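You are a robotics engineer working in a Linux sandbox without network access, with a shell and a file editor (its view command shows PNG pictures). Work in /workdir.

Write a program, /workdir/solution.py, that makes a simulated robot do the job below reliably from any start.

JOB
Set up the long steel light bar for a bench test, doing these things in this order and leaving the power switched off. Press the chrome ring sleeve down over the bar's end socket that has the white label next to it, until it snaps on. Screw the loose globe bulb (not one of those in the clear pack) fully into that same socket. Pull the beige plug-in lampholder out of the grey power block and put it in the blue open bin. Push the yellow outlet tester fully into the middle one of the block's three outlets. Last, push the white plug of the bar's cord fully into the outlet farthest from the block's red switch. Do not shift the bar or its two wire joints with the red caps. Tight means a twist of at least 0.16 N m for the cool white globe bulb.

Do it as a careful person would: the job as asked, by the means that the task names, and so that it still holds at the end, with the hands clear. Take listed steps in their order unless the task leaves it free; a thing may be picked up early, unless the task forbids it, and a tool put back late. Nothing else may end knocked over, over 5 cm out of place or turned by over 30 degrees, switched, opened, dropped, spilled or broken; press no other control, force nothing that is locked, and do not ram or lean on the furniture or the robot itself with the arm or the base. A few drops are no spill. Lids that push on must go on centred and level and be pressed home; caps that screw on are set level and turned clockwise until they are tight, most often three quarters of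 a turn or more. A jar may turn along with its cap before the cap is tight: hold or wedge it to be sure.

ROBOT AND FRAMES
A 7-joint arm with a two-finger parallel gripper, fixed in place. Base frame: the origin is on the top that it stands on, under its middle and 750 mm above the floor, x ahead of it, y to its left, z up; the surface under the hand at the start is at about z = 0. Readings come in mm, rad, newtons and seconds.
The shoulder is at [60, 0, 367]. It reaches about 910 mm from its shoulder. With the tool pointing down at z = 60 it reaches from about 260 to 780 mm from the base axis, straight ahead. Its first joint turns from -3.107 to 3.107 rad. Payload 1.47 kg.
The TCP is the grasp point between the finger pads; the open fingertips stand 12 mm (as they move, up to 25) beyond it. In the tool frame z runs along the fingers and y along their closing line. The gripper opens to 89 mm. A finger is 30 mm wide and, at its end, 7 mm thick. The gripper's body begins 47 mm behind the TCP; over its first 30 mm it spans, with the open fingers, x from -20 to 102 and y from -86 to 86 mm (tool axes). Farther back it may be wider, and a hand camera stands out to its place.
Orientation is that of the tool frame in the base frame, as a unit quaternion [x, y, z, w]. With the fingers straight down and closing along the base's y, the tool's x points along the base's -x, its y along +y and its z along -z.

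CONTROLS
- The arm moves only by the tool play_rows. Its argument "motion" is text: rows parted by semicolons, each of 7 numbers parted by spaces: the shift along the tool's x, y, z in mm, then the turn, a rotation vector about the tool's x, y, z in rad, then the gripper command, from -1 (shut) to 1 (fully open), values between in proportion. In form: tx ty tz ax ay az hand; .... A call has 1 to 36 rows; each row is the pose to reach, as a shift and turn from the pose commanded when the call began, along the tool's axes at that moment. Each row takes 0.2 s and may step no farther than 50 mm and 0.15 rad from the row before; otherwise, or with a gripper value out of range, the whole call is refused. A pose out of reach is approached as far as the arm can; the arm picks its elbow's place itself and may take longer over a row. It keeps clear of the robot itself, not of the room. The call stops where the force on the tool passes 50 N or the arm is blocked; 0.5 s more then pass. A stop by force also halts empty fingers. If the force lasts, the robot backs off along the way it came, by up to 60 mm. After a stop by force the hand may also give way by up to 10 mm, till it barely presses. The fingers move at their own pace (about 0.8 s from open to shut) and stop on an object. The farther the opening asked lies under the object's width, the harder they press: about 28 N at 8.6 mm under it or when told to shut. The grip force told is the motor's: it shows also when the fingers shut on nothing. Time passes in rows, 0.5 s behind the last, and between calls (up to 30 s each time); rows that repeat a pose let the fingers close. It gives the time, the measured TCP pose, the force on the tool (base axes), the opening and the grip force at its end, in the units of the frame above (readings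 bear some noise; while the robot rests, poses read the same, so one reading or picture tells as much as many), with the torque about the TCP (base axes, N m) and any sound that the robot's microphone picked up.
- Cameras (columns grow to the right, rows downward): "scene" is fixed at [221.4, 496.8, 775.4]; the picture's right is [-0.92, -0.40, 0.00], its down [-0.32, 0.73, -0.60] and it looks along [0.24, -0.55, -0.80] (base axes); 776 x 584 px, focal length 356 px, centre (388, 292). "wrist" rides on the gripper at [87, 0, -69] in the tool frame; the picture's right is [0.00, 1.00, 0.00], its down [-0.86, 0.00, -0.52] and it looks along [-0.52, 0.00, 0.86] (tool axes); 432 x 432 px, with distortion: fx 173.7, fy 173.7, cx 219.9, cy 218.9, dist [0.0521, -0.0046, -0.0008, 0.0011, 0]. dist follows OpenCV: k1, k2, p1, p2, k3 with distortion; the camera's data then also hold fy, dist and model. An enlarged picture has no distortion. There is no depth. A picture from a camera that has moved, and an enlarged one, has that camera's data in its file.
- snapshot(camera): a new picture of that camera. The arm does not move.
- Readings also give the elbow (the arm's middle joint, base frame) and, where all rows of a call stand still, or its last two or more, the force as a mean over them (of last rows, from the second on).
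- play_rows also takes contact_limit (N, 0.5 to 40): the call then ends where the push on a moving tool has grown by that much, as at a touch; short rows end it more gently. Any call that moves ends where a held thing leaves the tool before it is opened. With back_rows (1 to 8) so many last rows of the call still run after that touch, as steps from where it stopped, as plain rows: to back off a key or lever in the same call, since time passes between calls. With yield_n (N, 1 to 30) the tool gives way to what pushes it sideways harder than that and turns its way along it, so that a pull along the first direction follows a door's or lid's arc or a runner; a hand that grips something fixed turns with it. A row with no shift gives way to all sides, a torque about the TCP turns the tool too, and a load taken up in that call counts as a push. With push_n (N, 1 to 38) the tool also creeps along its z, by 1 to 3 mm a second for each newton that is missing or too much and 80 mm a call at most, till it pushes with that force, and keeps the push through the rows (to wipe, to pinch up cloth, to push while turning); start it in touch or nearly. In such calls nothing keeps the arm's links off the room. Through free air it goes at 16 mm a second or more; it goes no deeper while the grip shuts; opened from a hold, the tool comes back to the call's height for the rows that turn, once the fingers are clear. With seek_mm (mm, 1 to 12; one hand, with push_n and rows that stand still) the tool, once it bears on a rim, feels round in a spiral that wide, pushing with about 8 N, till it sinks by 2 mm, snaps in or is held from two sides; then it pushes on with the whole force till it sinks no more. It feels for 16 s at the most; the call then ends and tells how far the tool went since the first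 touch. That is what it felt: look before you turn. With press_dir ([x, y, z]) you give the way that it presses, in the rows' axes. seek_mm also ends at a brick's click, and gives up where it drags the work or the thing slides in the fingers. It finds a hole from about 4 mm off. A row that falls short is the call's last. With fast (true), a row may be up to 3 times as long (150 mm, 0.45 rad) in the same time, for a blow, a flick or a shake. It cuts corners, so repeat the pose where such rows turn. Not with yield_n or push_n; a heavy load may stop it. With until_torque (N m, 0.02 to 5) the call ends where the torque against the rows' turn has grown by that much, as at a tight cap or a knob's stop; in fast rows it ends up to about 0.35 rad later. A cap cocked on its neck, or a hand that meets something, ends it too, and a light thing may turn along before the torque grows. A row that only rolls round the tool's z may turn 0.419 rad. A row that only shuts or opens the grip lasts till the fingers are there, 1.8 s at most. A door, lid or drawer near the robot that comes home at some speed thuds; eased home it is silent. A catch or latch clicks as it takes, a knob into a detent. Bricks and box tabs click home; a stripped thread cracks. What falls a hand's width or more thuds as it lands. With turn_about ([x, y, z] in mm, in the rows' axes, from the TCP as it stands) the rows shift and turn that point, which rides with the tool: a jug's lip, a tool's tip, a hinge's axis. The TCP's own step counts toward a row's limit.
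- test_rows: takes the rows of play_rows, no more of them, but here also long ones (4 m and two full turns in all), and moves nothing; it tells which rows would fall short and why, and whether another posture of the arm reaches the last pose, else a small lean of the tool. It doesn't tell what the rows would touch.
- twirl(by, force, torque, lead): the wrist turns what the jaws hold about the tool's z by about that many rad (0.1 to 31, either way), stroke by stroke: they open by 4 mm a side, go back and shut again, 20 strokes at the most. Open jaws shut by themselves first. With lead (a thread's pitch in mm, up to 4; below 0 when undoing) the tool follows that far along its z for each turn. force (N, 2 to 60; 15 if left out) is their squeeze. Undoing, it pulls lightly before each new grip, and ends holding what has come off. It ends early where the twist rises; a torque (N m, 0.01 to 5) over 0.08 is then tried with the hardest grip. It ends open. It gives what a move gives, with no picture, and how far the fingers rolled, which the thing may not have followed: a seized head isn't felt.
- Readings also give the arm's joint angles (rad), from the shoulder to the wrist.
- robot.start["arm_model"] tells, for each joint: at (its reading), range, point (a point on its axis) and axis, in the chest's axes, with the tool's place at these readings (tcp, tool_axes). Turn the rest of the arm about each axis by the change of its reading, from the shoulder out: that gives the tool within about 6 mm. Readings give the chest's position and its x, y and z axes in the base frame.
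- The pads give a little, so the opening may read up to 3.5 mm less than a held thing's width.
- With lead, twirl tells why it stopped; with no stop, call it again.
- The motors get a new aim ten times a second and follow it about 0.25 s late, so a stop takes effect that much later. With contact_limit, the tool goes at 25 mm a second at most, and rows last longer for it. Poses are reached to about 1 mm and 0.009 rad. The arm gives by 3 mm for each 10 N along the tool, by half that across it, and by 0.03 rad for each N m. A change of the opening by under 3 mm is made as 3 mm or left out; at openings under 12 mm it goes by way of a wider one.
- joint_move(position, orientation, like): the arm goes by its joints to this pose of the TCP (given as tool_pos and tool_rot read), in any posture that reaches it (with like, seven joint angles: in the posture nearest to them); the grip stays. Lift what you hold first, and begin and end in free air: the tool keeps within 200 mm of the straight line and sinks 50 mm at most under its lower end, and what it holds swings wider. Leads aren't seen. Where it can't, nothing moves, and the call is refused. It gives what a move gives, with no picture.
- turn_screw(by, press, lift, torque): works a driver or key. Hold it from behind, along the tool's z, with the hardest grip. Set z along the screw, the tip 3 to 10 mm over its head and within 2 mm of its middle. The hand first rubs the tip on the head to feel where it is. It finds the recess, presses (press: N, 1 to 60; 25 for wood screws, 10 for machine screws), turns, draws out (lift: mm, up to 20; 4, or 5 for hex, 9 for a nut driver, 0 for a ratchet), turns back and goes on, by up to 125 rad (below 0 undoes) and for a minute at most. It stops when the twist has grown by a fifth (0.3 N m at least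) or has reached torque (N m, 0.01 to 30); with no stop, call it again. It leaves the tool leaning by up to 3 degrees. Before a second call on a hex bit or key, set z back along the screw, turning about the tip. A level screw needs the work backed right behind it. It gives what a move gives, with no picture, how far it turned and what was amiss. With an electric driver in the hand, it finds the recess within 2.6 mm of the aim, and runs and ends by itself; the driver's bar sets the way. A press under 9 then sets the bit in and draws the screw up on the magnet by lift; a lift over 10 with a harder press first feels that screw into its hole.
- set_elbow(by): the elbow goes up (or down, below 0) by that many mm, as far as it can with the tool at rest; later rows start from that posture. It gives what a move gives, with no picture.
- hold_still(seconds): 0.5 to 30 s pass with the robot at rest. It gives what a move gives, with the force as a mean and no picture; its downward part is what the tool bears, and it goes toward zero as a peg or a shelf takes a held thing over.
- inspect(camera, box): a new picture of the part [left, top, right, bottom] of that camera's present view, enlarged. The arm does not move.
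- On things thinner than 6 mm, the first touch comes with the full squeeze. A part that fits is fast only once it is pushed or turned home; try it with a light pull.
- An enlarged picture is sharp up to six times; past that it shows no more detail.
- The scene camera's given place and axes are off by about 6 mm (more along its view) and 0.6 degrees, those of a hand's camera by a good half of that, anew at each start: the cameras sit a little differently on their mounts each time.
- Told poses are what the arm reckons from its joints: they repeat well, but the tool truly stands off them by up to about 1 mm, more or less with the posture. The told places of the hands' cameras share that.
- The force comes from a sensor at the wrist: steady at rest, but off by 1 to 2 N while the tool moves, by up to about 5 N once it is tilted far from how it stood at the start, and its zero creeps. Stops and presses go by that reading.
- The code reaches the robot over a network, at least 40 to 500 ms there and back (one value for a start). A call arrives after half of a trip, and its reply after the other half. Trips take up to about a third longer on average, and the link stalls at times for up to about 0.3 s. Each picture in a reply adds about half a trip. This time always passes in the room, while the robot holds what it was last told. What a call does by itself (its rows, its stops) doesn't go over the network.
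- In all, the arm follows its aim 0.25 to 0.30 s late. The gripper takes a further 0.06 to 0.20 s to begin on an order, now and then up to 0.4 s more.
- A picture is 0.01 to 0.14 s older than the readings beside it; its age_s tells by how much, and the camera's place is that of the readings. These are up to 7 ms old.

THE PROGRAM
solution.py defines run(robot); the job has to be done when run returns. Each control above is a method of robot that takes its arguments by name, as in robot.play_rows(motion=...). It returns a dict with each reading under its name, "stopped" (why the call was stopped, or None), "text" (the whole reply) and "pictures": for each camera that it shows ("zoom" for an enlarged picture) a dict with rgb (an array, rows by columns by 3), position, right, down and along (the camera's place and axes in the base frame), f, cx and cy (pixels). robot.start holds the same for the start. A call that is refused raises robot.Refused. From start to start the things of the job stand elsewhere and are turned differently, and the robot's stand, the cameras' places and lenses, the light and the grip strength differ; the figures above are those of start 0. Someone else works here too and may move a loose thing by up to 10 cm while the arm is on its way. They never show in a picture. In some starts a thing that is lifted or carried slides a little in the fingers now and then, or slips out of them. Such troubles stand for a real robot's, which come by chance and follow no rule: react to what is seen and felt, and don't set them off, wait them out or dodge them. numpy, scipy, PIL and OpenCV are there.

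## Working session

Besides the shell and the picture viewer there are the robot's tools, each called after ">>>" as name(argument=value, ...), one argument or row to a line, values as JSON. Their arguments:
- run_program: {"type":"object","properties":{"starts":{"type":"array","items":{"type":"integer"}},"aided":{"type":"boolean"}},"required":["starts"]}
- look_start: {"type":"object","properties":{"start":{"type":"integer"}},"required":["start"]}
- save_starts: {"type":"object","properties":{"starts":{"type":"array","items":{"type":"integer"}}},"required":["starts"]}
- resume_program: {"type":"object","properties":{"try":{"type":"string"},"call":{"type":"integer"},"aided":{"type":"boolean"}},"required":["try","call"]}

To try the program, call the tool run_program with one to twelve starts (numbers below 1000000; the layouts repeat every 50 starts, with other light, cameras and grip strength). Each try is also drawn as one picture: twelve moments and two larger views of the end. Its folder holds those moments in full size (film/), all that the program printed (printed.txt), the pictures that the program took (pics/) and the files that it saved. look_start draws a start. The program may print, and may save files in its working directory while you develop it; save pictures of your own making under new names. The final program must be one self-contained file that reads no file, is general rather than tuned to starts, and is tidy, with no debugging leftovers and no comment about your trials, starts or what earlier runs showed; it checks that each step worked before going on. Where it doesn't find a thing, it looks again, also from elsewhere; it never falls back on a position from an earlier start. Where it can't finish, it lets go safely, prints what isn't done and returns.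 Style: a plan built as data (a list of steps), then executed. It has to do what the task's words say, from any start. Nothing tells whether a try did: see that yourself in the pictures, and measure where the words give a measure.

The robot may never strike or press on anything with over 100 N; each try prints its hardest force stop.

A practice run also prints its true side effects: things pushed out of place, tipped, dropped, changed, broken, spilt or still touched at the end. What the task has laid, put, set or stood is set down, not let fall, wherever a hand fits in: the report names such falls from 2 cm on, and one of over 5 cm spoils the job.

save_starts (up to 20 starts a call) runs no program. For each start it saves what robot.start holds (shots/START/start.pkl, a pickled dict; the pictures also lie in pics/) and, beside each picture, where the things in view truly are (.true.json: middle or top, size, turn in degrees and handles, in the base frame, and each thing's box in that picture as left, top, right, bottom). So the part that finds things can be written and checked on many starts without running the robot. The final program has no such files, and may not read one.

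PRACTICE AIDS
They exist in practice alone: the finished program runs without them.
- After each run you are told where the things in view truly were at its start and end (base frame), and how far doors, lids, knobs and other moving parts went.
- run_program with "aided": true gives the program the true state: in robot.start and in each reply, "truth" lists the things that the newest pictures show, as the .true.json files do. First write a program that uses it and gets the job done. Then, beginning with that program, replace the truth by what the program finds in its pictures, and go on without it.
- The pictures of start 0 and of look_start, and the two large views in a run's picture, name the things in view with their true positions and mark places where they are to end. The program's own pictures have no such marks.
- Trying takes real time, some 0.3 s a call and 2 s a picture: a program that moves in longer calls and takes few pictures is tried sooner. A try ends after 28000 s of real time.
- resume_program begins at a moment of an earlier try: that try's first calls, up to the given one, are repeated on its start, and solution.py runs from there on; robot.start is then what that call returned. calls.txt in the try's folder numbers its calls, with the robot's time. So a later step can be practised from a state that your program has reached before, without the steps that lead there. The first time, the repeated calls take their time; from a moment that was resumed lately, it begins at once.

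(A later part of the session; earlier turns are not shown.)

```bash
cd /workdir && wc -l src/* && cat src/1_geometry* src/2_arm*
```

```text
  127 src/1_geometry.py
  379 src/2_arm.py
  302 src/3_eye.py
  129 src/4_things.py
  321 src/5_bench.py
  538 src/6_job.py
 1796 total
"""Sets up a steel light bar for a bench test.

The hand camera finds every thing; the arm then works through the list of
steps in build_plan(). Lengths are in mm, forces in N and named angles in
degrees. All places are in the base frame unless a thing's own frame is named.
"""
import itertools
from collections import namedtuple
from contextlib import suppress
from functools import lru_cache, partial

import cv2
import numpy as np
from scipy import ndimage, optimize
from scipy.spatial.transform import Rotation

UP = np.array([0.0, 0.0, 1.0])
norm = np.linalg.norm


class Trouble(Exception):
    """Something did not go as it should; the step may be tried again."""


class OutOfReach(Trouble):
    """The arm has no way to a pose."""


class Moved(Trouble):
    """A thing is not where it was seen."""


class BadHold(Trouble):
    """A thing has to be laid down and taken anew."""


# ---------------------------------------------------------------- geometry

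def unit(v):
    v = np.asarray(v, float)
    return v / np.maximum(norm(v, axis=-1, keepdims=True), 1e-9)


def level(azimuth):
    """The level direction with this azimuth."""
    return np.array([np.cos(np.radians(azimuth)), np.sin(np.radians(azimuth)), 0.0])


def azimuth_of(v):
    return np.degrees(np.arctan2(v[1], v[0]))


def wrapped(angle):
    return (angle + 180) % 360 - 180


def turn(axis, angle):
    return cv2.Rodrigues(unit(axis) * np.radians(angle))[0]


def turn_vector(R):
    return Rotation.from_matrix(R).as_rotvec()


def axes_from(z, x):
    """The rotation with this z axis whose x axis lies nearest to x."""
    z = unit(z)
    x = unit(x - z * (z @ x))
    return np.column_stack([x, np.cross(z, x), z])


def pointing_down(azimuth, tilt=0.0):
    """Tool axes with the camera on the side of azimuth and the fingers tilted to that side."""
    return turn(UP, azimuth) @ turn([0, 1, 0], -tilt) @ np.diag([1.0, -1.0, -1.0])


def grid(*spans):
    return np.array(list(itertools.product(*spans)), float)


class Pose:
    """A position and a rotation. Calling it takes points from its frame to the outer one."""

    def __init__(self, p=(0, 0, 0), R=np.eye(3)):
        self.p, self.R = np.array(p, float), np.array(R, float)

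    def __call__(self, points):
        return np.asarray(points, float) @ self.R.T + self.p

    def __matmul__(self, other):
        return Pose(self(other.p), self.R @ other.R)

    def local(self, points):
        return (np.asarray(points, float) - self.p) @ self.R

    def inverse(self):
        return Pose(-self.p @ self.R, self.R.T)

    def moved(self, shift):
        return Pose(self.p + shift, self.R)

    def raised(self, height):
        return self.moved(height * UP)

    def backed(self, distance):
        return self.moved(-distance * self.R[:, 2])

    def angle_to(self, other):
        return np.degrees(norm(turn_vector(self.R.T @ other.R)))

    @property
    def yaw(self):
        return azimuth_of(self.R[:, 0])


def standing(x, y, z=0.0, yaw=0.0):
    return Pose([x, y, z], turn(UP, yaw))


def curve(start, points, end, step=50):
    """Poses from start to end by way of some points, turning evenly as they go."""
    corners = np.array([start.p, *points, end.p])
    marks = np.r_[0, np.cumsum(norm(np.diff(corners, axis=0), axis=1) + 1e-6)]
    whole = turn_vector(start.R.T @ end.R)
    return [Pose([np.interp(share * marks[-1], marks, values) for values in corners.T],
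                 start.R @ Rotation.from_rotvec(share * whole).as_matrix())
            for share in np.linspace(0, 1, int(max(marks[-1] / step, norm(whole) / 0.3)) + 2)[1:]]


# ---------------------------------------------------------------- the arm and the room

FULL_OPENING = 88.9
WRIST_LENGTH = 247.0        # from the TCP back to the wrist's bend
ELBOW_RANGE = 0.82, 3.06    # rad; it jams where stretched straight, and the arm meets itself where folded


def tip_length(width):
    """How far the fingertips stand beyond the TCP at this opening."""
    return np.sqrt(55 ** 2 - (width / 2 - 9) ** 2) - 30


@lru_cache(maxsize=None)
def hand_points(opening):
    """Points along the edges of the fingers, their links, the gripper's body and the camera, in the tool frame."""
    half, tip, knuckle = opening / 2, tip_length(opening), (52 + 0.39 * opening, -42 - 0.3 * opening)
    edges = [[(x, half + 7, tip), (x, half + 13, tip - 10), (x, half + 13, tip - 43)] for x in (-16, 0, 16)]
    edges += [[(x, half + 13, tip - 43), (x, *knuckle), (x, 50, -90)] for x in (-7, 7)]
    edges += [[(-33, 45, -150), (-20, 50, -48), (30, 50, -48), (37, 45, -150)], [(0, 50, -48), (0, 52, -170)],
              [(-20, 15, -48), (-57, 18, -83), (-57, 18, -120)],
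              [(30, 15, -48), (80, 21, -76), (98, 21, -65), (110, 21, -87), (90, 21, -101), (37, 15, -128)]]
    points = np.vstack([np.linspace(a, b, int(norm(np.subtract(b, a)) / 25) + 2)
                        for edge in edges for a, b in zip(edge, edge[1:])])
    return np.unique(np.vstack([points, points * (1, -1, 1)]), axis=0)


class Kinematics:
    """Joint angles to tool pose and back."""

    def __init__(self, start):
        model, chest = start["arm_model"], np.array(start["chest position"])
        self.rest = np.array(model["at"])
        self.low, self.high = np.array(model["range"]).T
        self.low[3], self.high[3] = ELBOW_RANGE
        self.points, self.axes = np.array(model["point"]) + chest, unit(model["axis"])
        self.tool = Pose(np.array(model["tcp"]) + chest, np.array(model["tool_axes"]).T)
        self.shoulder = self.points[1]

    def forward(self, q):
        """The tool's pose, and a point and the direction of each joint's axis."""
        turns = Rotation.from_rotvec(self.axes * (q - self.rest)[:, None]).as_matrix()
        R, t = np.eye(3), np.zeros(3)
        points, axes = np.empty((2, 7, 3))
        for i in range(7):
            points[i], axes[i] = R @ self.points[i] + t, R @ self.axes[i]
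            R = R @ turns[i]
            t = points[i] - R @ self.points[i]
        return Pose(t, R) @ self.tool, points, axes

    def solve(self, pose, q):
        """The posture near q that reaches the pose with the elbow up, or None."""
        for attempt in range(45):
            tool, points, axes = self.forward(q)
            miss = np.r_[(pose.p - tool.p) / 300, cv2.Rodrigues(pose.R @ tool.R.T)[0].ravel()]
            jacobian = np.vstack([np.cross(axes, tool.p - points).T / 300, axes.T])
            inverse = np.linalg.solve(jacobian @ jacobian.T + 1e-3 * np.eye(6), jacobian).T
            step = inverse @ miss
            if attempt < 25:
                ease = np.clip(q, self.low + 0.3, self.high - 0.3) - q
                ease[2] -= 0.5 * q[2]
                step += 0.8 * (ease - inverse @ jacobian @ ease)
            size = np.abs(step).max()
            if size < 0.01 and np.abs(miss).max() < 0.002:
                return q
            q = np.clip(q + step * min(1, 0.5 / max(size, 1e-9)), self.low + 0.03, self.high - 0.03)
        return None

    def place(self, q, point):
        """The posture near q, with the wrist as it is, that brings the TCP to a point."""
        q = q.copy()
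        for _ in range(8):
            tool, points, axes = self.forward(q)
            jacobian = np.cross(axes, tool.p - points).T[:, :4] / 300
            step = jacobian.T @ np.linalg.solve(jacobian @ jacobian.T + 0.01 * np.eye(3), (point - tool.p) / 300)
            q[:4] += np.clip(step, -0.3, 0.3)
            q = np.clip(q, self.low + 0.05, self.high - 0.05)
        return q

    def postures(self, pose):
        """The different postures that reach a pose."""
        wrist = pose.backed(WRIST_LENGTH).p - self.shoulder
        found = []
        if norm(wrist) > 780:
            return found
        for twist, bend in (0, 1.2), (1.3, 1.0), (-1.3, 1.0), (0, -0.6):
            seed = np.array([np.arctan2(wrist[1], wrist[0]), 0, 0, 2.1, twist, bend, 0])
            x = self.forward(seed)[0].R.T @ pose.R[:, 0]
            roll = np.arctan2(x[1], x[0])
            for seed[6] in [roll] if abs(roll) < 2.2 else [2.6, -2.6]:
                q = self.solve(pose, seed.copy())
                if q is not None and all(np.abs(q - other).max() > 0.3 for other in found):
                    found.append(q)
        return found

    def strain(self, q):
        """Grows toward the joints' ends, with a swung-out elbow and with the wrist bent backward."""
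        room = np.minimum(q - self.low, self.high - q)
        room[3] += 0.25
        return (12 * (np.maximum(0.5 - room, 0) ** 2).sum() + 0.5 * q[2] ** 2 + 0.25 * q[4] ** 2 + 0.1 * q[6] ** 2
                + 4 * np.clip(-q[5], 0, 0.6))


class Room:
    """What the arm has to keep clear of, as named boxes with rounded edges."""

    def __init__(self):
        self.solids = {}
        self.put("table", Pose(), (-2000, -2000, -100), (2000, 2000, 0))

    def put(self, name, pose, low, high, rounding=0.0):
        self.solids[name] = pose, np.array(low, float), np.array(high, float), rounding

    def remove(self, name):
        self.solids.pop(name, None)

    def gap_to(self, name, points):
        """Each point's distance from one solid."""
        return self.gaps(points, skip=set(self.solids) - {name})

    def gaps(self, points, skip=()):
        """Each point's distance from the nearest solid."""
        poses, low, high, rounding = zip(*(solid for name, solid in self.solids.items() if name not in skip))
        local = (np.atleast_2d(points) - np.array([[pose.p] for pose in poses])) @ np.array([pose.R for pose in poses])
        beyond = np.maximum(np.array(low)[:, None] - local, local - np.array(high)[:, None])
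        gaps = norm(np.maximum(beyond, 0), axis=2) + np.minimum(beyond.max(axis=2), 0)
        return (gaps - np.array(rounding)[:, None]).min(axis=0).reshape(np.shape(points)[:-1])


class Arm:
    """Plans and makes the moves, and keeps the newest readings."""

    def __init__(self, robot):
        self.robot, self.kin, self.room = robot, Kinematics(robot.start), Room()
        self.sounds, self.refused = "", []
        self.take(robot.start)
        self.aim = self.pose    # the pose last commanded
        self.opening = self.width if self.reply["finger_force"] < 5 else 0.0
        self.room.put("column", Pose(self.kin.shoulder), (0, 0, -400), (0, 0, 30), 70)
        self.room.put("stand", Pose(), (-145, -218, 0), (135, 218, 100))
        for side, y in ("left", 170), ("right", -170):
            self.room.put(f"{side} post", Pose((-105, y, 0)), (0, 0, 0), (0, 0, 950), 30)

    def take(self, reply):
        self.reply = reply
        self.pose = Pose(reply["tool_pos"], Rotation.from_quat(reply["tool_rot"]).as_matrix())
        self.q, self.width = np.array(reply["joint angles"]), reply["gripper_width"]
        self.force, self.moment = np.array(reply["contact_force"]), np.array(reply["moment"])
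        self.sounds += "".join(line for line in reply["text"].splitlines() if line.startswith("heard"))
        return reply

    # Planning

    def hand_gap(self, pose, opening, skip=()):
        """The least distance between the hand and the room; fingertips may go near the table."""
        points = hand_points(round(opening))
        gaps = self.room.gaps(pose(points), (*skip, "table"))
        wrist = self.room.gaps(pose([(0, 0, -z) for z in (160, 190, 220, WRIST_LENGTH)]), skip) - 44
        return min(gaps.min(), wrist.min(), pose(points[points[:, 2] < -35])[:, 2].min())

    def link_gap(self, q, skip=()):
        """The least distance between the forearm and the room."""
        points = self.kin.forward(q)[1]
        forearm = np.linspace(points[3], points[4], 7)
        return min(self.room.gaps(forearm[:4], (*skip, "column")).min(),
                   self.room.gaps(forearm[4:], skip).min()) - 55

    def rate(self, path, opening, skip=()):
        """The cost and the first posture of the best way to follow these poses in one go."""
        best = np.inf, None
        gap = min(self.hand_gap(pose, opening, skip) for pose in path if pose is not self.pose)
        if gap < 3:
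            return best
        for first in [self.q] if path[0] is self.pose else self.kin.postures(path[0]):
            if any(np.abs(first - q).max() < 0.15 for q in self.refused):
                continue
            q, worst, least = first, 0.0, gap
            for pose in path:
                before, q = q, self.kin.solve(pose, q)
                if q is None or np.abs(q - before).max() > 1.7:
                    break
                worst, least = max(worst, self.kin.strain(q)), min(least, self.link_gap(q, skip) + 3)
            else:
                cost = worst + max(0.0, 20 - least) / 10 + 0.02 * ((first - self.q) ** 2).sum()
                if least >= 3 and cost < best[0]:
                    best = cost, first
        return best

    def choose(self, options, opening, skip=(), good=0.5):
        """Picks among (penalty, paths, label); gives the label, its very first pose and the posture there.

        Every path of an option has to be within reach. A cost within `good` of
        the best that could still come ends the search.
        """
        best = np.inf, None
        for penalty, paths, label in sorted(options, key=lambda option: option[0]):
            if penalty + good >= best[0]:
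                break
            total, postures = penalty, []
            for path in paths:
                cost, q = self.rate(path, opening, skip)
                total += cost / len(paths)
                postures.append(q)
                if total >= best[0]:
                    break
            else:
                best = total, label, paths[0][0], postures[0]
        if best[1] is None:
            raise OutOfReach("there is no way to reach it")
        return best[1:]

    def leant(self, tips, R, axis=None):
        """The tool with its fingertips at a point, leant about an axis as far as the arm's reach calls for."""
        axis = np.cross(UP, tips - self.kin.shoulder) if axis is None else axis
        for lean in sorted(range(-60, 61, 3), key=abs):
            tool = Pose(tips, turn(axis, lean) @ R).backed(tip_length(18)).raised(15 * abs(level(lean)[1]))
            if 290 < norm(tool.backed(WRIST_LENGTH).p - self.kin.shoulder) < 680:
                break
        return tool

    def travel_gap(self, q):
        tool = self.kin.forward(q)[0]
        load = self.room.gaps(tool([(0, 0, 30)]))[0] - 35
        return min(self.hand_gap(tool, self.width), self.link_gap(q), load)

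    def is_free(self, stops):
        """Whether the joints can go straight from each of these postures to the next."""
        way = np.vstack([np.linspace(a, b, int(np.abs(b - a).max() / 0.1) + 3)[1:] for a, b in zip(stops, stops[1:])])
        ends = [(q, self.travel_gap(q) - 4) for q in (stops[0], stops[-1])]
        return all(self.travel_gap(q) >= min(25, *(gap + 15 * np.abs(q - end).max() for end, gap in ends))
                   for q in way[:-1])

    def detours(self, a, b):
        """Lists of postures by which the arm might go from a to b, the plainest first."""
        def shifted(q, height, inward=0):
            tool = self.kin.forward(q)[0]
            found = self.kin.solve(tool.moved(height * UP - inward * level(azimuth_of(tool.p))), q)
            return q - (0, height / 400, 0, 0, 0, 0, 0) if found is None else found

        def arched(height):
            start, end = (self.kin.forward(q)[0].p for q in (a, b))
            return [self.kin.place(a + share * (b - a),
                                   start + share * (end - start) + height * np.sqrt(np.sin(np.pi * share)) * UP)
                    for share in np.linspace(0, 1, 7)[1:-1]]

        def tucked(q):
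            return np.array([q[0], -0.45, 0, 2.6, 0, 1.0, q[6]])

        def swung(q, to):
            return np.r_[to[0], q[1:]]

        middle = (a + b) / 2
        if self.opening == 0 and np.abs(b - a)[:6].max() > 0.6:     # what is carried stays low and on course
            yield from map(arched, (0, 30, 60, 100, 140))
        yield []
        for height in 50, 110, 180:
            yield [shifted(middle, height)]
            yield [shifted(a, height), shifted(b, height)]
            yield arched(height)
        yield [shifted(a, -70, 130)]
        yield [tucked(middle)]
        yield [swung(a, b)]
        yield [swung(b, a)]
        yield [shifted(a, 110), tucked(middle), shifted(b, 110)]
        yield [shifted(a, 110), tucked(a), tucked(b), shifted(b, 110)]
        scatter, limits = np.random.default_rng(0).normal, (self.kin.low + 0.1, self.kin.high - 0.1)
        for height in 60, 120:
            above = shifted(a, height), shifted(b, height)
            for spread in np.linspace(0.2, 0.6, 40):
                yield [above[0], np.clip(scatter((middle + tucked(middle)) / 2, 0.4), *limits), above[1]]
                yield [np.clip(scatter(q, spread), *limits) for q in (a, b)]

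    def route(self, goal):
        """Postures that lead to the goal through free air."""
        for between in self.detours(self.q, goal):
            stops = [self.q, *between, goal]
            if self.is_free(stops):
                return stops
        raise OutOfReach("there is no free way for the arm")

    # Moving

    def approach(self, options, opening, skip=()):
        """Travels to the beginning of the best option that there is a way to, and gives its label."""
        for _ in range(5):
            label, pose, posture = self.choose(options, opening, skip)
            try:
                self.travel(pose, posture)
                return label
            except OutOfReach:
                self.refused.append(posture)
        raise OutOfReach("there is no free way for the arm")

    def travel(self, pose, goal):
        """Goes through free air to a pose, in the given posture."""
        stops = self.route(goal)
        postures = [q for a, b in zip(stops, stops[1:])
                    for q in np.linspace(a, b, int(np.abs(b - a)[:6].max() / 0.6) + 2)[1:]]
        for q in postures:
            tool = pose if q is postures[-1] else self.kin.forward(q)[0]
            quaternion = Rotation.from_matrix(tool.R).as_quat()
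            try:
                self.take(self.robot.joint_move(position=tool.p.tolist(), orientation=quaternion.tolist(),
                                                like=q.tolist()))
                self.aim = self.pose if self.reply["stopped"] else tool
            except self.robot.Refused as refusal:
                way = [self.pose, *curve(self.pose, [], tool)]
                if self.rate(way, self.width)[1] is None:
                    raise OutOfReach(f"a move was refused: {refusal}") from None
                self.line(tool, stride=25)
            if self.reply["stopped"]:
                raise Trouble(f"a move was stopped: {self.reply['stopped']}")

    def play(self, rows, **options):
        """Plays rows of a shift and a turn along the tool's axes; tells whether they were stopped."""
        hand = np.clip(2 * self.opening / FULL_OPENING - 1, -1, 1)
        motion = "; ".join(" ".join(f"{value:.5f}" for value in (*row, hand)) for row in rows)
        reply = self.take(self.robot.play_rows(motion=motion, **options))
        end = self.aim @ Pose(rows[-1][:3], Rotation.from_rotvec(rows[-1][3:]).as_matrix())
        short = "out of reach" in reply["text"]
        self.aim = self.pose if reply["stopped"] or short or "push_n" in options else end
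        if short and not reply["stopped"] and norm(self.pose.p - end.p) > 3:
            raise Trouble("the arm fell short of a pose")
        return bool(reply["stopped"])

    def line(self, pose, stride=40.0, touch=None):
        """Goes straight to a pose. With touch, a push of that size ends it; tells whether one did."""
        options = {"contact_limit": touch} if touch else {}
        while True:
            end = np.r_[self.aim.local(pose.p), turn_vector(self.aim.R.T @ pose.R)]
            if norm(end[:3]) < 0.2 and norm(end[3:]) < 0.003:
                return False
            count = int(max(norm(end[:3]) / stride, norm(end[3:]) / min(0.13, stride / 150))) + 1
            stopped = self.play(np.linspace(np.zeros(6), end, count + 1)[1:37], **options)
            if stopped or count <= 36:
                return stopped

    def settle(self, pose):
        """In free air, takes out what is left between the tool and a pose close by."""
        self.line(pose, stride=10)
        for _ in range(3):
            if norm(self.pose.p - pose.p) > 1.2 or self.pose.angle_to(pose) > 0.8:
                self.aim = self.pose
                self.line(pose, stride=10)

    def grip(self, opening):
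        """Sets the opening (0 shuts the fingers on what lies between them) and gives the width."""
        self.opening = opening
        self.play(np.zeros((2, 6)))
        return self.width

    def nudge(self, shift, **options):
        """One row that shifts the tool's aim; tells whether it was stopped."""
        return self.play([np.r_[shift @ self.aim.R, 0, 0, 0]], **options)

    def press(self, most):
        """Pushes straight down, ever harder, till the force is `most`.

        The arm bends aside under the load, so its aim is led the other way.
        """
        place, idle = self.pose.p.copy(), self.force[2]
        for _ in range(60):
            load, bend = self.force[2] - idle, self.aim.p - self.pose.p
            step = np.clip((most - load) / 4, 1.0, 1.5)
            aside = 0.8 * (place - self.pose.p) + step * bend / max(-bend[2], 3)
            if load >= most or self.nudge(np.r_[np.clip(aside[:2], -2, 2), -step]):
                return

    def add_load(self, share):
        """Changes the present push by a share of itself."""
        self.nudge(share * (self.aim.p - self.pose.p))

    def listen(self):
        self.sounds = ""

    def heard(self, sound):
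        """Whether this sound has come since the last listen()."""
        return sound in self.sounds
```

```bash
cd /workdir && cat src/3_eye* src/4_things*
```

```text
# ---------------------------------------------------------------- outlines
# A part of an outline takes camera places (n, 3) in the thing's frame and gives
# edge points (n, m, 3), the edges' directions there and which of them count.

def drawn(points, directions):
    def part(eyes):
        shape = (len(eyes), len(points), 3)
        return np.broadcast_to(points, shape), np.broadcast_to(directions, shape), np.ones(shape[:2], bool)
    return part


def segment(a, b, count):
    points = np.linspace(a, b, 2 * count + 1)[1::2]
    return drawn(points, np.tile(unit(np.subtract(b, a)), (count, 1)))


def ring(centre, radius, count):
    outward = np.array([level(angle) for angle in np.arange(count) * 360 / count])
    return drawn(centre + radius * outward, np.cross(UP, outward))


def rectangle(centre, half_x, half_y, count, corner=0.0):
    """The four sides of a level rectangle, short of its rounded corners."""
    x, y = half_x - corner, half_y - corner
    return [segment(np.add(centre, a), np.add(centre, b), count) for side in (1, -1) for a, b in (
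        ((side * half_x, -y, 0), (side * half_x, y, 0)), ((-x, side * half_y, 0), (x, side * half_y, 0)))]


def ball(radius, count):
    angles = (np.arange(count) * 2 * np.pi / count)[:, None]

    def part(eyes):
        distance = np.maximum(norm(eyes, axis=1), 1.1 * radius)[:, None, None]
        toward = eyes[:, None] / distance
        u = unit(np.cross(toward, [0.1, 1, 0]))
        outward = u * np.cos(angles) + np.cross(toward, u) * np.sin(angles)
        near = radius / distance
        points = radius * (near * toward + np.sqrt(1 - near ** 2) * outward)
        return points, np.cross(toward, outward), np.ones(points.shape[:2], bool)
    return part


def brick(low, high, rounding, spacing):
    """The silhouette of a box with rounded edges; a rod is a box that is all rounding."""
    low, high = np.add(low, rounding), np.subtract(high, rounding)
    points, directions, faces = [], [], []
    for axis in np.nonzero(high - low > 1)[0]:
        others = np.eye(3)[[axis - 1, axis - 2]]
        for signs in grid((1, -1), (1, -1)):
            normals = others * signs[:, None]
            count = max(1, round((high - low)[axis] / spacing))
            for place in np.linspace(low[axis], high[axis], 2 * count + 1)[1::2]:
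                point = np.where(normals.sum(axis=0) > 0, high, low)
                point[axis] = place
                points.append(point), directions.append(np.eye(3)[axis]), faces.append(normals)
    points, directions, faces = np.array(points), np.array(directions), np.array(faces)

    def part(eyes):
        sight = eyes[:, None] - points
        outward = unit(np.cross(sight, directions))
        outward *= np.sign((outward * faces.sum(axis=1)).sum(axis=2, keepdims=True))
        grazed = (sight * faces[:, 0]).sum(axis=2) * (sight * faces[:, 1]).sum(axis=2) < 0
        return points + rounding * outward, np.broadcast_to(directions, sight.shape), grazed
    return part


class Outline:
    """The edges that a thing shows. `core` is a box inside it that hides what lies behind."""

    def __init__(self, parts, size, core=None, tinted=False):
        self.parts, self.size, self.core, self.tinted = parts, size, core, tinted

    def seen_from(self, eyes):
        points, directions, shown = (np.concatenate(arrays, axis=1)
                                     for arrays in zip(*(part(eyes) for part in self.parts)))
        if self.core is not None:
            sight = eyes[:, None] - points + 1e-6
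            a, b = ((np.array(corner) - points) / sight for corner in self.core)
            shown = shown & (np.maximum(np.minimum(a, b).max(axis=2), 0) > np.maximum(a, b).min(axis=2))
        return points, directions, shown


# ---------------------------------------------------------------- pictures

class View:
    """A picture with its camera; `mount` corrects the camera's told place on the tool."""

    def __init__(self, picture, tool, width, mount):
        self.rgb, self.tool, self.width = picture["rgb"], tool, width
        axes = np.column_stack([picture["right"], picture["down"], picture["along"]])
        self.told = tool.inverse() @ Pose(picture["position"], axes)
        self.focal = np.array([picture["f"], picture.get("fy", picture["f"])])
        self.centre = np.array([picture["cx"], picture["cy"]]) - 0.5
        self.distortion = np.array(picture.get("dist", np.zeros(5)), float)
        self.set_mount(mount)
        self.clear = self.clear_of_hand()
        self.fields = {}

    def set_mount(self, mount):
        self.camera = self.tool @ mount @ self.told

    def project(self, points):
        """Pixel places of points; those behind the camera land far outside."""
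        local = self.camera.local(points)
        depth = np.maximum(local[..., 2], 1e-3)
        x, y = np.clip(local[..., 0] / depth, -2, 2), np.clip(local[..., 1] / depth, -2, 2)
        k1, k2, p1, p2, _ = self.distortion
        r = x * x + y * y
        gain = 1 + k1 * r + k2 * r * r
        return self.centre + self.focal * np.stack([x * gain + 2 * p1 * x * y + p2 * (r + 2 * x * x),
                                                    y * gain + 2 * p2 * x * y + p1 * (r + 2 * y * y)], axis=-1)

    def clear_of_hand(self):
        """1 where the picture shows the room, 0 where the gripper is in the way."""
        clear = np.ones(self.rgb.shape[:2], np.float32)
        half, tip = self.width / 2, tip_length(self.width)
        pieces = [grid((-30, 28), (-62, 62), (-70, -46))]
        for side in 1, -1:
            pieces.append(grid((-16, 16), side * (half + np.array([-1, 13])), (tip + 1.5, tip - 40)))
            pieces.append(np.vstack([grid((-17, 17), side * (half + np.array([2, 26])), (tip - 32, tip - 55)),
                                     grid((-17, 17), side * np.array([20, half + 45]), (-60,))]))
        for piece in pieces:
            cv2.fillConvexPoly(clear, cv2.convexHull(self.project(self.tool(piece)).astype(np.int32)), 0)
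        return clear

    def logs(self, blur):
        return cv2.GaussianBlur(np.log(self.rgb.astype(np.float32) + 14), (0, 0), blur)

    def edges(self, tinted, spread):
        """How clearly an edge runs through each pixel, as a vector at twice the edge's angle."""
        if (tinted, spread) not in self.fields:
            if spread:
                field = cv2.GaussianBlur(self.edges(tinted, 0), (0, 0), spread) * np.hypot(1, spread / 1.5)
                field[..., 2] = self.clear
            else:
                blur = 0.8 if self.distortion.any() else 1.3
                logs = self.logs(blur)
                if tinted:
                    logs = logs - 0.85 * logs.mean(axis=2, keepdims=True)
                dy, dx = np.gradient(logs, axis=(0, 1))
                xx, yy, xy = (dx * dx).sum(axis=2), (dy * dy).sum(axis=2), (dx * dy).sum(axis=2)
                scale = cv2.dilate(xx + yy, np.ones((5, 5))) + 5 * np.median(xx + yy) + 1e-6
                field = np.dstack([(yy - xx) / scale, -2 * xy / scale, np.ones_like(xx)]) * self.clear[..., None]
            self.fields[tinted, spread] = field.astype(np.float32)
        return self.fields[tinted, spread]

    def agreement(self, outline, places, rotations, slack):
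        """For each trial pose: the edge strength along the outline, its length in view and in all."""
        eyes = np.einsum("nji,nj->ni", rotations, self.camera.p - places)
        points, directions, shown = outline.seen_from(eyes)
        turned = rotations.transpose(0, 2, 1)
        points = points @ turned + places[:, None]
        pixels = self.project(points)
        dx, dy = np.moveaxis(unit(self.project(points + 0.1 * directions @ turned) - pixels), 2, 0)
        spread = slack * self.focal[0] / np.median(norm(eyes, axis=1))
        field = self.edges(outline.tinted, 0 if spread < 0.6 else 2 ** (round(2 * np.log2(spread)) / 2))
        field = cv2.remap(field, pixels.astype(np.float32), None, cv2.INTER_LINEAR)
        weight = shown * field[..., 2]
        strength = field[..., 0] * (dx * dx - dy * dy) + field[..., 1] * 2 * dx * dy
        return (strength * weight).sum(axis=1), weight.sum(axis=1), shown.sum(axis=1)

    def from_above(self, image, centre, span, pitch):
        """An image of this view laid out on a level square round centre, and each cell's place."""
        steps = np.arange(-span, span + pitch, pitch)
        places = centre + np.dstack(np.meshgrid(steps, steps, [0.0], indexing="ij"))
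        return cv2.remap(image, self.project(places).astype(np.float32), None, cv2.INTER_LINEAR), places

    def coloured(self, colour):
        """1 where the picture has a colour."""
        logs = self.logs(0.7)
        tints = np.dstack([logs[..., 0] - logs[..., 1], logs[..., 1] - logs[..., 2]])
        tints -= np.clip(np.median(tints, axis=(0, 1)), -0.1, 0.1)
        return np.all((tints > colour.low) & (tints < colour.high), axis=2) * self.clear

    def shows(self, colour, points):
        """Whether most of these points have a colour."""
        near = cv2.dilate(self.coloured(colour), np.ones((3, 3)))
        return cv2.remap(near, self.project(points[None]).astype(np.float32), None, cv2.INTER_LINEAR).mean() > 0.6

    def warmth(self, points):
        """The median of log(green / blue) at these points."""
        logs = cv2.remap(self.logs(0.7), self.project(points[None]).astype(np.float32), None, cv2.INTER_LINEAR)[0]
        return np.median(logs[:, 1] - logs[:, 2])

    def patches(self, colour, centre, span):
        """The middles of the patches of a colour at centre's height, largest first."""
        pitch = span / 200
        cells, places = self.from_above(self.coloured(colour), centre, span, pitch)
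        labels, count = ndimage.label(ndimage.binary_dilation(cells > 0.5, iterations=int(colour.gap / pitch) + 1))
        labels[cells <= 0.5] = 0
        areas = np.bincount(labels.ravel(), minlength=count + 1)[1:] * pitch ** 2
        return [places[labels == i + 1].mean(axis=0) for i in np.argsort(-areas) if colour.least < areas[i] < colour.most]


Match = namedtuple("Match", "pose score")


def scores_of(outline, views, places, rotations, slack):
    scores = []
    for first in range(0, len(places), 2000):
        batch = slice(first, first + 2000)
        strength, seen, whole = np.sum([view.agreement(outline, places[batch], rotations[batch], slack)
                                        for view in views], axis=0)
        scores.append(strength / np.maximum(seen, 0.6 * whole / len(views) + 1e-6))
    return np.concatenate(scores)


def fit(outline, views, guess, reach, step, finest=0.1, axes=np.eye(3), keep=4, pivot=np.zeros(3)):
    """The poses near a guess at which an outline lies best on the pictures' edges, best first.

    reach gives how far to search along and about the three axes, which meet in the thing's
    point `pivot`. The search starts with trials `step` apart and narrows down on the `keep` best.
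    """
    scale = np.repeat([1, np.radians(1) * outline.size], 3)
    reach = np.array(reach, float) * scale
    free = reach > 0
    trials = grid(*(np.arange(-np.ceil(r / step), np.ceil(r / step) + 1) * step for r in reach))
    around = grid(*((-1, 0, 1) if f else (0,) for f in free))

    def rated(trials):
        rotations = Rotation.from_rotvec(trials[:, 3:] @ axes.T / outline.size).as_matrix() @ guess.R
        places = guess(pivot) + trials[:, :3] @ axes.T - rotations @ pivot
        return scores_of(outline, views, places, rotations, max(0.55 * step, 0.2)), places, rotations

    scores, leaders = rated(trials)[0], []
    while len(leaders) < keep and scores.max() > -np.inf:
        leaders.append(trials[scores.argmax()])
        scores[np.abs(trials - leaders[-1]).max(axis=1) < 2.5 * step] = -np.inf
    leaders = np.array(leaders)
    while step > finest:
        step /= 2
        for _ in range(6):
            trials = leaders[:, None] + step * around
            best = rated(trials.reshape(-1, 6))[0].reshape(len(leaders), -1).argmax(axis=1)
            leaders = trials[np.arange(len(leaders)), best]
            if not around[best].any():
                break
    scores, places, rotations = rated(leaders)
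    return [Match(Pose(places[i], rotations[i]), scores[i]) for i in np.argsort(-scores)]


def best_of(matches):
    return max(matches, key=lambda match: match.score, default=Match(None, 0.0))


class Eye:
    """The hand camera."""

    def __init__(self, arm):
        self.arm, self.mount = arm, Pose()
        self.lens = self.view_of(arm.robot.start, "wrist")

    def view_of(self, reply, name):
        return View(reply["pictures"][name], self.arm.pose, self.arm.width, self.mount)

    def wide(self):
        return self.view_of(self.arm.robot.snapshot(camera="wrist"), "wrist")

    def zoom(self, point, radius):
        """An enlarged picture of what lies within radius of a point."""
        self.lens.tool = self.arm.pose
        self.lens.set_mount(self.mount)
        size = self.lens.rgb.shape[0]
        middle = self.lens.project(point)
        half = np.clip(self.lens.focal[0] * radius / max(self.lens.camera.local(point)[2], 1), 36, size / 2)
        u, v = np.clip(middle, half, size - half)
        box = [int(u - half), int(v - half), int(u + half), int(v + half)]
        return self.view_of(self.arm.robot.inspect(camera="wrist", box=box), "zoom")

    def pose_to_see(self, point, distance, azimuth, slant=0.0):
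        """The tool pose from which the camera looks at a point, slanted from azimuth's side."""
        told = self.lens.told
        inward = np.degrees(np.arctan2(-told.R[0, 2], told.R[2, 2]))
        R = pointing_down(azimuth, inward - slant)
        return Pose(point - R @ told([0, 0, distance]), R)


def calibrate(outline, views, poses, height):
    """The camera's mount, and the place of a flat thing at this height, that make all views agree.

    poses tells where the thing seems to be in each view.
    """
    marks = outline.seen_from(1000 * UP[None])[0][0]
    seen = [view.project(pose(marks)) for view, pose in zip(views, poses)]
    pivot = Pose(views[0].told.p)

    def unpack(x):
        mount = pivot @ Pose(x[:3], Rotation.from_rotvec(x[3:6], degrees=True).as_matrix()) @ pivot.inverse()
        return mount, standing(*x[6:])

    def misses(x):
        mount, pose = unpack(x)
        out = [x[:3] / 4, x[3:6] / 0.5, [(x[8] - height) / 0.5]]
        for view, pixels in zip(views, seen):
            view.set_mount(mount)
            millimetres = norm(view.camera.p - pose.p) / view.focal[0]
            out.append((view.project(pose(marks)) - pixels).ravel() * millimetres / np.sqrt(len(marks)) / 0.15)
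        return np.concatenate(out)

    return unpack(optimize.least_squares(misses, np.r_[np.zeros(6), poses[0].p, poses[0].yaw]).x)


# ---------------------------------------------------------------- the things
# Block: origin on the middle outlet's face, y away from the red switch, earth holes toward -x.
# Bar: origin in the rim of the labelled socket, y along the bar, the label toward -x.
# Tester and plug: x along the prongs, which lie side by side along y; the earth pin is toward z.
# Sleeve and lampholder: origin in the upper rim. Bulb: in the globe's middle. Bin: in its rim.

BLOCK_TOP = 40.0
OUTLET_PITCH = 50.0
SWITCH = np.array([0.0, -147.0, 0.0])
RIM_HEIGHT = 41.5

# Bounds of log(red / green) and log(green / blue), of a patch's area, and the gap that it bridges.
Colour = namedtuple("Colour", "low high least most gap")
RED = Colour((0.45, -0.3), (3, 0.4), 100, 1500, 0)
YELLOW = Colour((0.02, 0.3), (0.55, 3), 150, 5000, 6)
BLUE = Colour((-3, -3), (-0.05, -0.2), 4000, 50000, 4)
BRASS = Colour((0.0, 0.13), (0.4, 3), 3, 300, 7)

# rests: the ways it can lie on the table; radius: its size; least: the score that proves it is there;
# bulk: the corners and rounding of a box that holds it; spot: the middle of its coloured part;
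# check: tells whether a view's colours bear out a pose.
Thing = namedtuple("Thing", "name outline rests colour radius least bulk spot check",
                   defaults=[np.zeros(3), lambda view, pose: True])


def outlet(y):
    return [*rectangle((0, y, 0), 18, 18, 4, corner=6), ring((-11.5, y, 0), 2.4, 8),
            *(part for side in (1, -1) for part in rectangle((0, y + side * 6.35, 0), 3.75, 1.1, 2))]


def blades(root, tip, z, half, spacing):
    return [brick((root, y - half, z - 3.2), (tip, y + half, z + 3.2), 0.3, spacing) for y in (-6.35, 6.35)]


def lying(roll, height):
    return Pose(height * UP, turn([1, 0, 0], roll))


def label_fits(view, pose):
    """Whether the tester's broad side that faces the camera is label or yellow as the pose has it."""
    for side in 1, -1:
        points = pose(grid((-20, -8, 4), (-8, 0, 8), [13.5 * side]))
        if unit(view.camera.p - points[4]) @ pose.R[:, 2] * side > 0.25:
            return (view.warmth(points) > 0.17) == (side < 0)
    return True


def prongs_fit(view, pose):
    return view.shows(BRASS, pose(grid(range(12, 24, 2), (-6.35, 6.35), [0])))


OUTLETS = Outline([*outlet(0), *outlet(OUTLET_PITCH)], 50)
BLOCK_FROM_SWITCH = Outline([*rectangle(-SWITCH, 18, 18, 3, corner=5),
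                             *rectangle(-SWITCH + (0, OUTLET_PITCH, 0), 18, 18, 3, corner=5),
                             *rectangle(-SWITCH + (0, -85, 0), 31, 164, 8, corner=4)], 200)
SOCKET = Outline([ring((0, 0, 0), 17.3, 20), ring((0, 0, 0), 14.5, 32)], 17)
BAR = Outline([ring((0, 0, 0), 14.5, 14), ring((0, 145, 0), 15, 8),
               *rectangle((-28.3, 39.5, 2 - RIM_HEIGHT), 14.2, 25, 6),
               segment((-50, -23.5, 2 - RIM_HEIGHT), (50, -23.5, 2 - RIM_HEIGHT), 6),
               *(segment((x, -23, -30), (x, 130, -30), 6) for x in (-53, 53))], 90)

SLEEVE = Thing("sleeve", Outline([ring((0, 0, 0), 24.2, 40), ring((0, 0, -21), 24, 14)], 25),
               [Pose(22 * UP)], None, 30, 0.3, ((-24, -24, -22), (24, 24, 0), 0))
BULB = Thing("bulb", Outline([ball(38, 48)], 38), [Pose(61.5 * UP)], None, 45, 0.3, ((0, 0, -30), (0, 0, 0), 38))
LAMPHOLDER = Thing("lampholder", Outline([ring((0, 0, 0), 17.3, 24), ring((0, 0, 0), 14, 24)], 17),
                   [Pose(81 * UP)], None, 25, 0.25, ((-18, -18, -57), (18, 18, 0), 0))
BIN = Thing("bin", Outline([brick((-52, -80, -75), (52, 80, 0), 3, 12)], 90, tinted=True),
            [Pose(75 * UP)], BLUE, 110, 0.25, ((-53, -83, -75), (53, 83, 0), 0))

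LABEL_UP, LABEL_DOWN = lying(0, 13.5), lying(180, 13.5)
ON_ONE_SIDE, ON_OTHER_SIDE = lying(90, 15.5), lying(-90, 15.5)
ON_ITS_END, LEANING_BACK, LEANING_OVER = (Pose(36 * UP, turn([0, 1, 0], -pitch)) for pitch in (90, 75, 105))
TESTER = Thing("tester", Outline(
    [brick((-33, -15.5, -13.5), (17.5, 15.5, 13.5), 2.5, 3), *rectangle((-7.6, 0, 13.5), 18.1, 13, 6),
     *blades(17.5, 33.5, -2.5, 0.75, 3), brick((15.5, -2.05, 6.95), (36, 2.05, 11.05), 2.05, 2)],
    30, core=((-32, -14.5, -12.5), (16.5, 14.5, 12.5)), tinted=True),
    [LABEL_UP, LABEL_DOWN, ON_ITS_END, LEANING_BACK, LEANING_OVER, ON_ONE_SIDE, ON_OTHER_SIDE],
    YELLOW, 45, 0.3, ((-36, -16, -14), (36, 16, 14), 0), check=label_fits)
PLUG = Thing("plug", Outline(
    [*blades(9, 24, 0, 0.6, 2), brick((-9.5, -11.7, -7.5), (7, 11.7, 7.5), 2, 4), brick((-25, -7.5, -5), (-11, 7.5, 5), 2, 4),
     *(segment((x, -y, z), (x, y, z), 6) for x, y, z in ((8.5, 10, 7.5), (6.6, 10, 7.5), (-9.5, 7, 6.5), (-23.5, 6, 3))),
     *(segment((-7, y, 6), (5, y, 6), 4) for y in (-10.2, 10.2))], 22, core=((-9, -10.5, -6), (8.5, 10.5, 6))),
    [lying(0, 8)], BRASS, 35, 0.27, ((-25, -14, -8), (25, 14, 8), 0), np.array([17.0, 0, 0]), prongs_fit)
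CORD = Outline([brick((-3, -25, -1), (3, 25, 5), 2.6, 3)], 25)


def search(thing, views, centre, span, allowed, last=None):
    """The matches of a thing that rests on the table within span of centre: one for each place, best first.

    Of matches that are about as good, one that is turned like the pose `last` goes first.
    """
    pixel = norm(views[0].camera.p - centre) / views[0].focal[0]
    step = np.clip(2 * pixel, thing.radius / 12, thing.radius / 7)
    matches = []
    for rest in thing.rests:
        middle = Pose(np.r_[centre[:2], rest.p[2]], rest.R)
        if thing.colour is None:
            matches += fit(thing.outline, views, middle, (span, span, 0, 0, 0, 0), step, step / 12, keep=8)
            continue
        seeds = [seed for view in views for seed in view.patches(thing.colour, middle.p, span + thing.radius)]
        reach = (0.35 * thing.radius, 0.35 * thing.radius, 0, 0, 0, 180)
        for seed in list(filter(allowed, seeds))[:6]:
            guess = Pose(seed - rest.R @ thing.spot, rest.R)
            matches += fit(thing.outline, views, guess, reach, step, step / 12, pivot=thing.spot)
    matches = [match for match in matches if allowed(match.pose.p) and thing.check(views[0], match.pose)]
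    matches.sort(key=lambda match: -match.score * (1.2 if last and match.pose.angle_to(last) < 30 else 1))
    return [match for i, match in enumerate(matches)
            if all(norm(match.pose.p - better.pose.p) > thing.radius for better in matches[:i])]


def search_block(views):
    """The block, sought round every red patch that could be its switch."""
    matches = [match for view in views for seed in view.patches(RED, np.r_[view.camera.p[:2], BLOCK_TOP], 450)
               for match in fit(BLOCK_FROM_SWITCH, [view], Pose(seed), (10, 10, 0, 0, 0, 180), 6, 0.5, keep=2)]
    best = best_of(matches)
    return Match(best.pose and best.pose @ Pose(-SWITCH), best.score)


def search_bar(views, allowed):
    """The bar's labelled end, sought round everything that looks like a socket."""
    matches = []
    for view in views:
        below = Pose(np.r_[view.camera.p[:2], RIM_HEIGHT])
        for socket in fit(SOCKET, [view], below, (340, 340, 0, 0, 0, 0), 5, 1, keep=10):
            if allowed(socket.pose.p):
                matches += fit(BAR, [view], socket.pose, (3, 3, 0, 0, 0, 180), 4, 0.5, keep=2)
    return best_of(matches)
```

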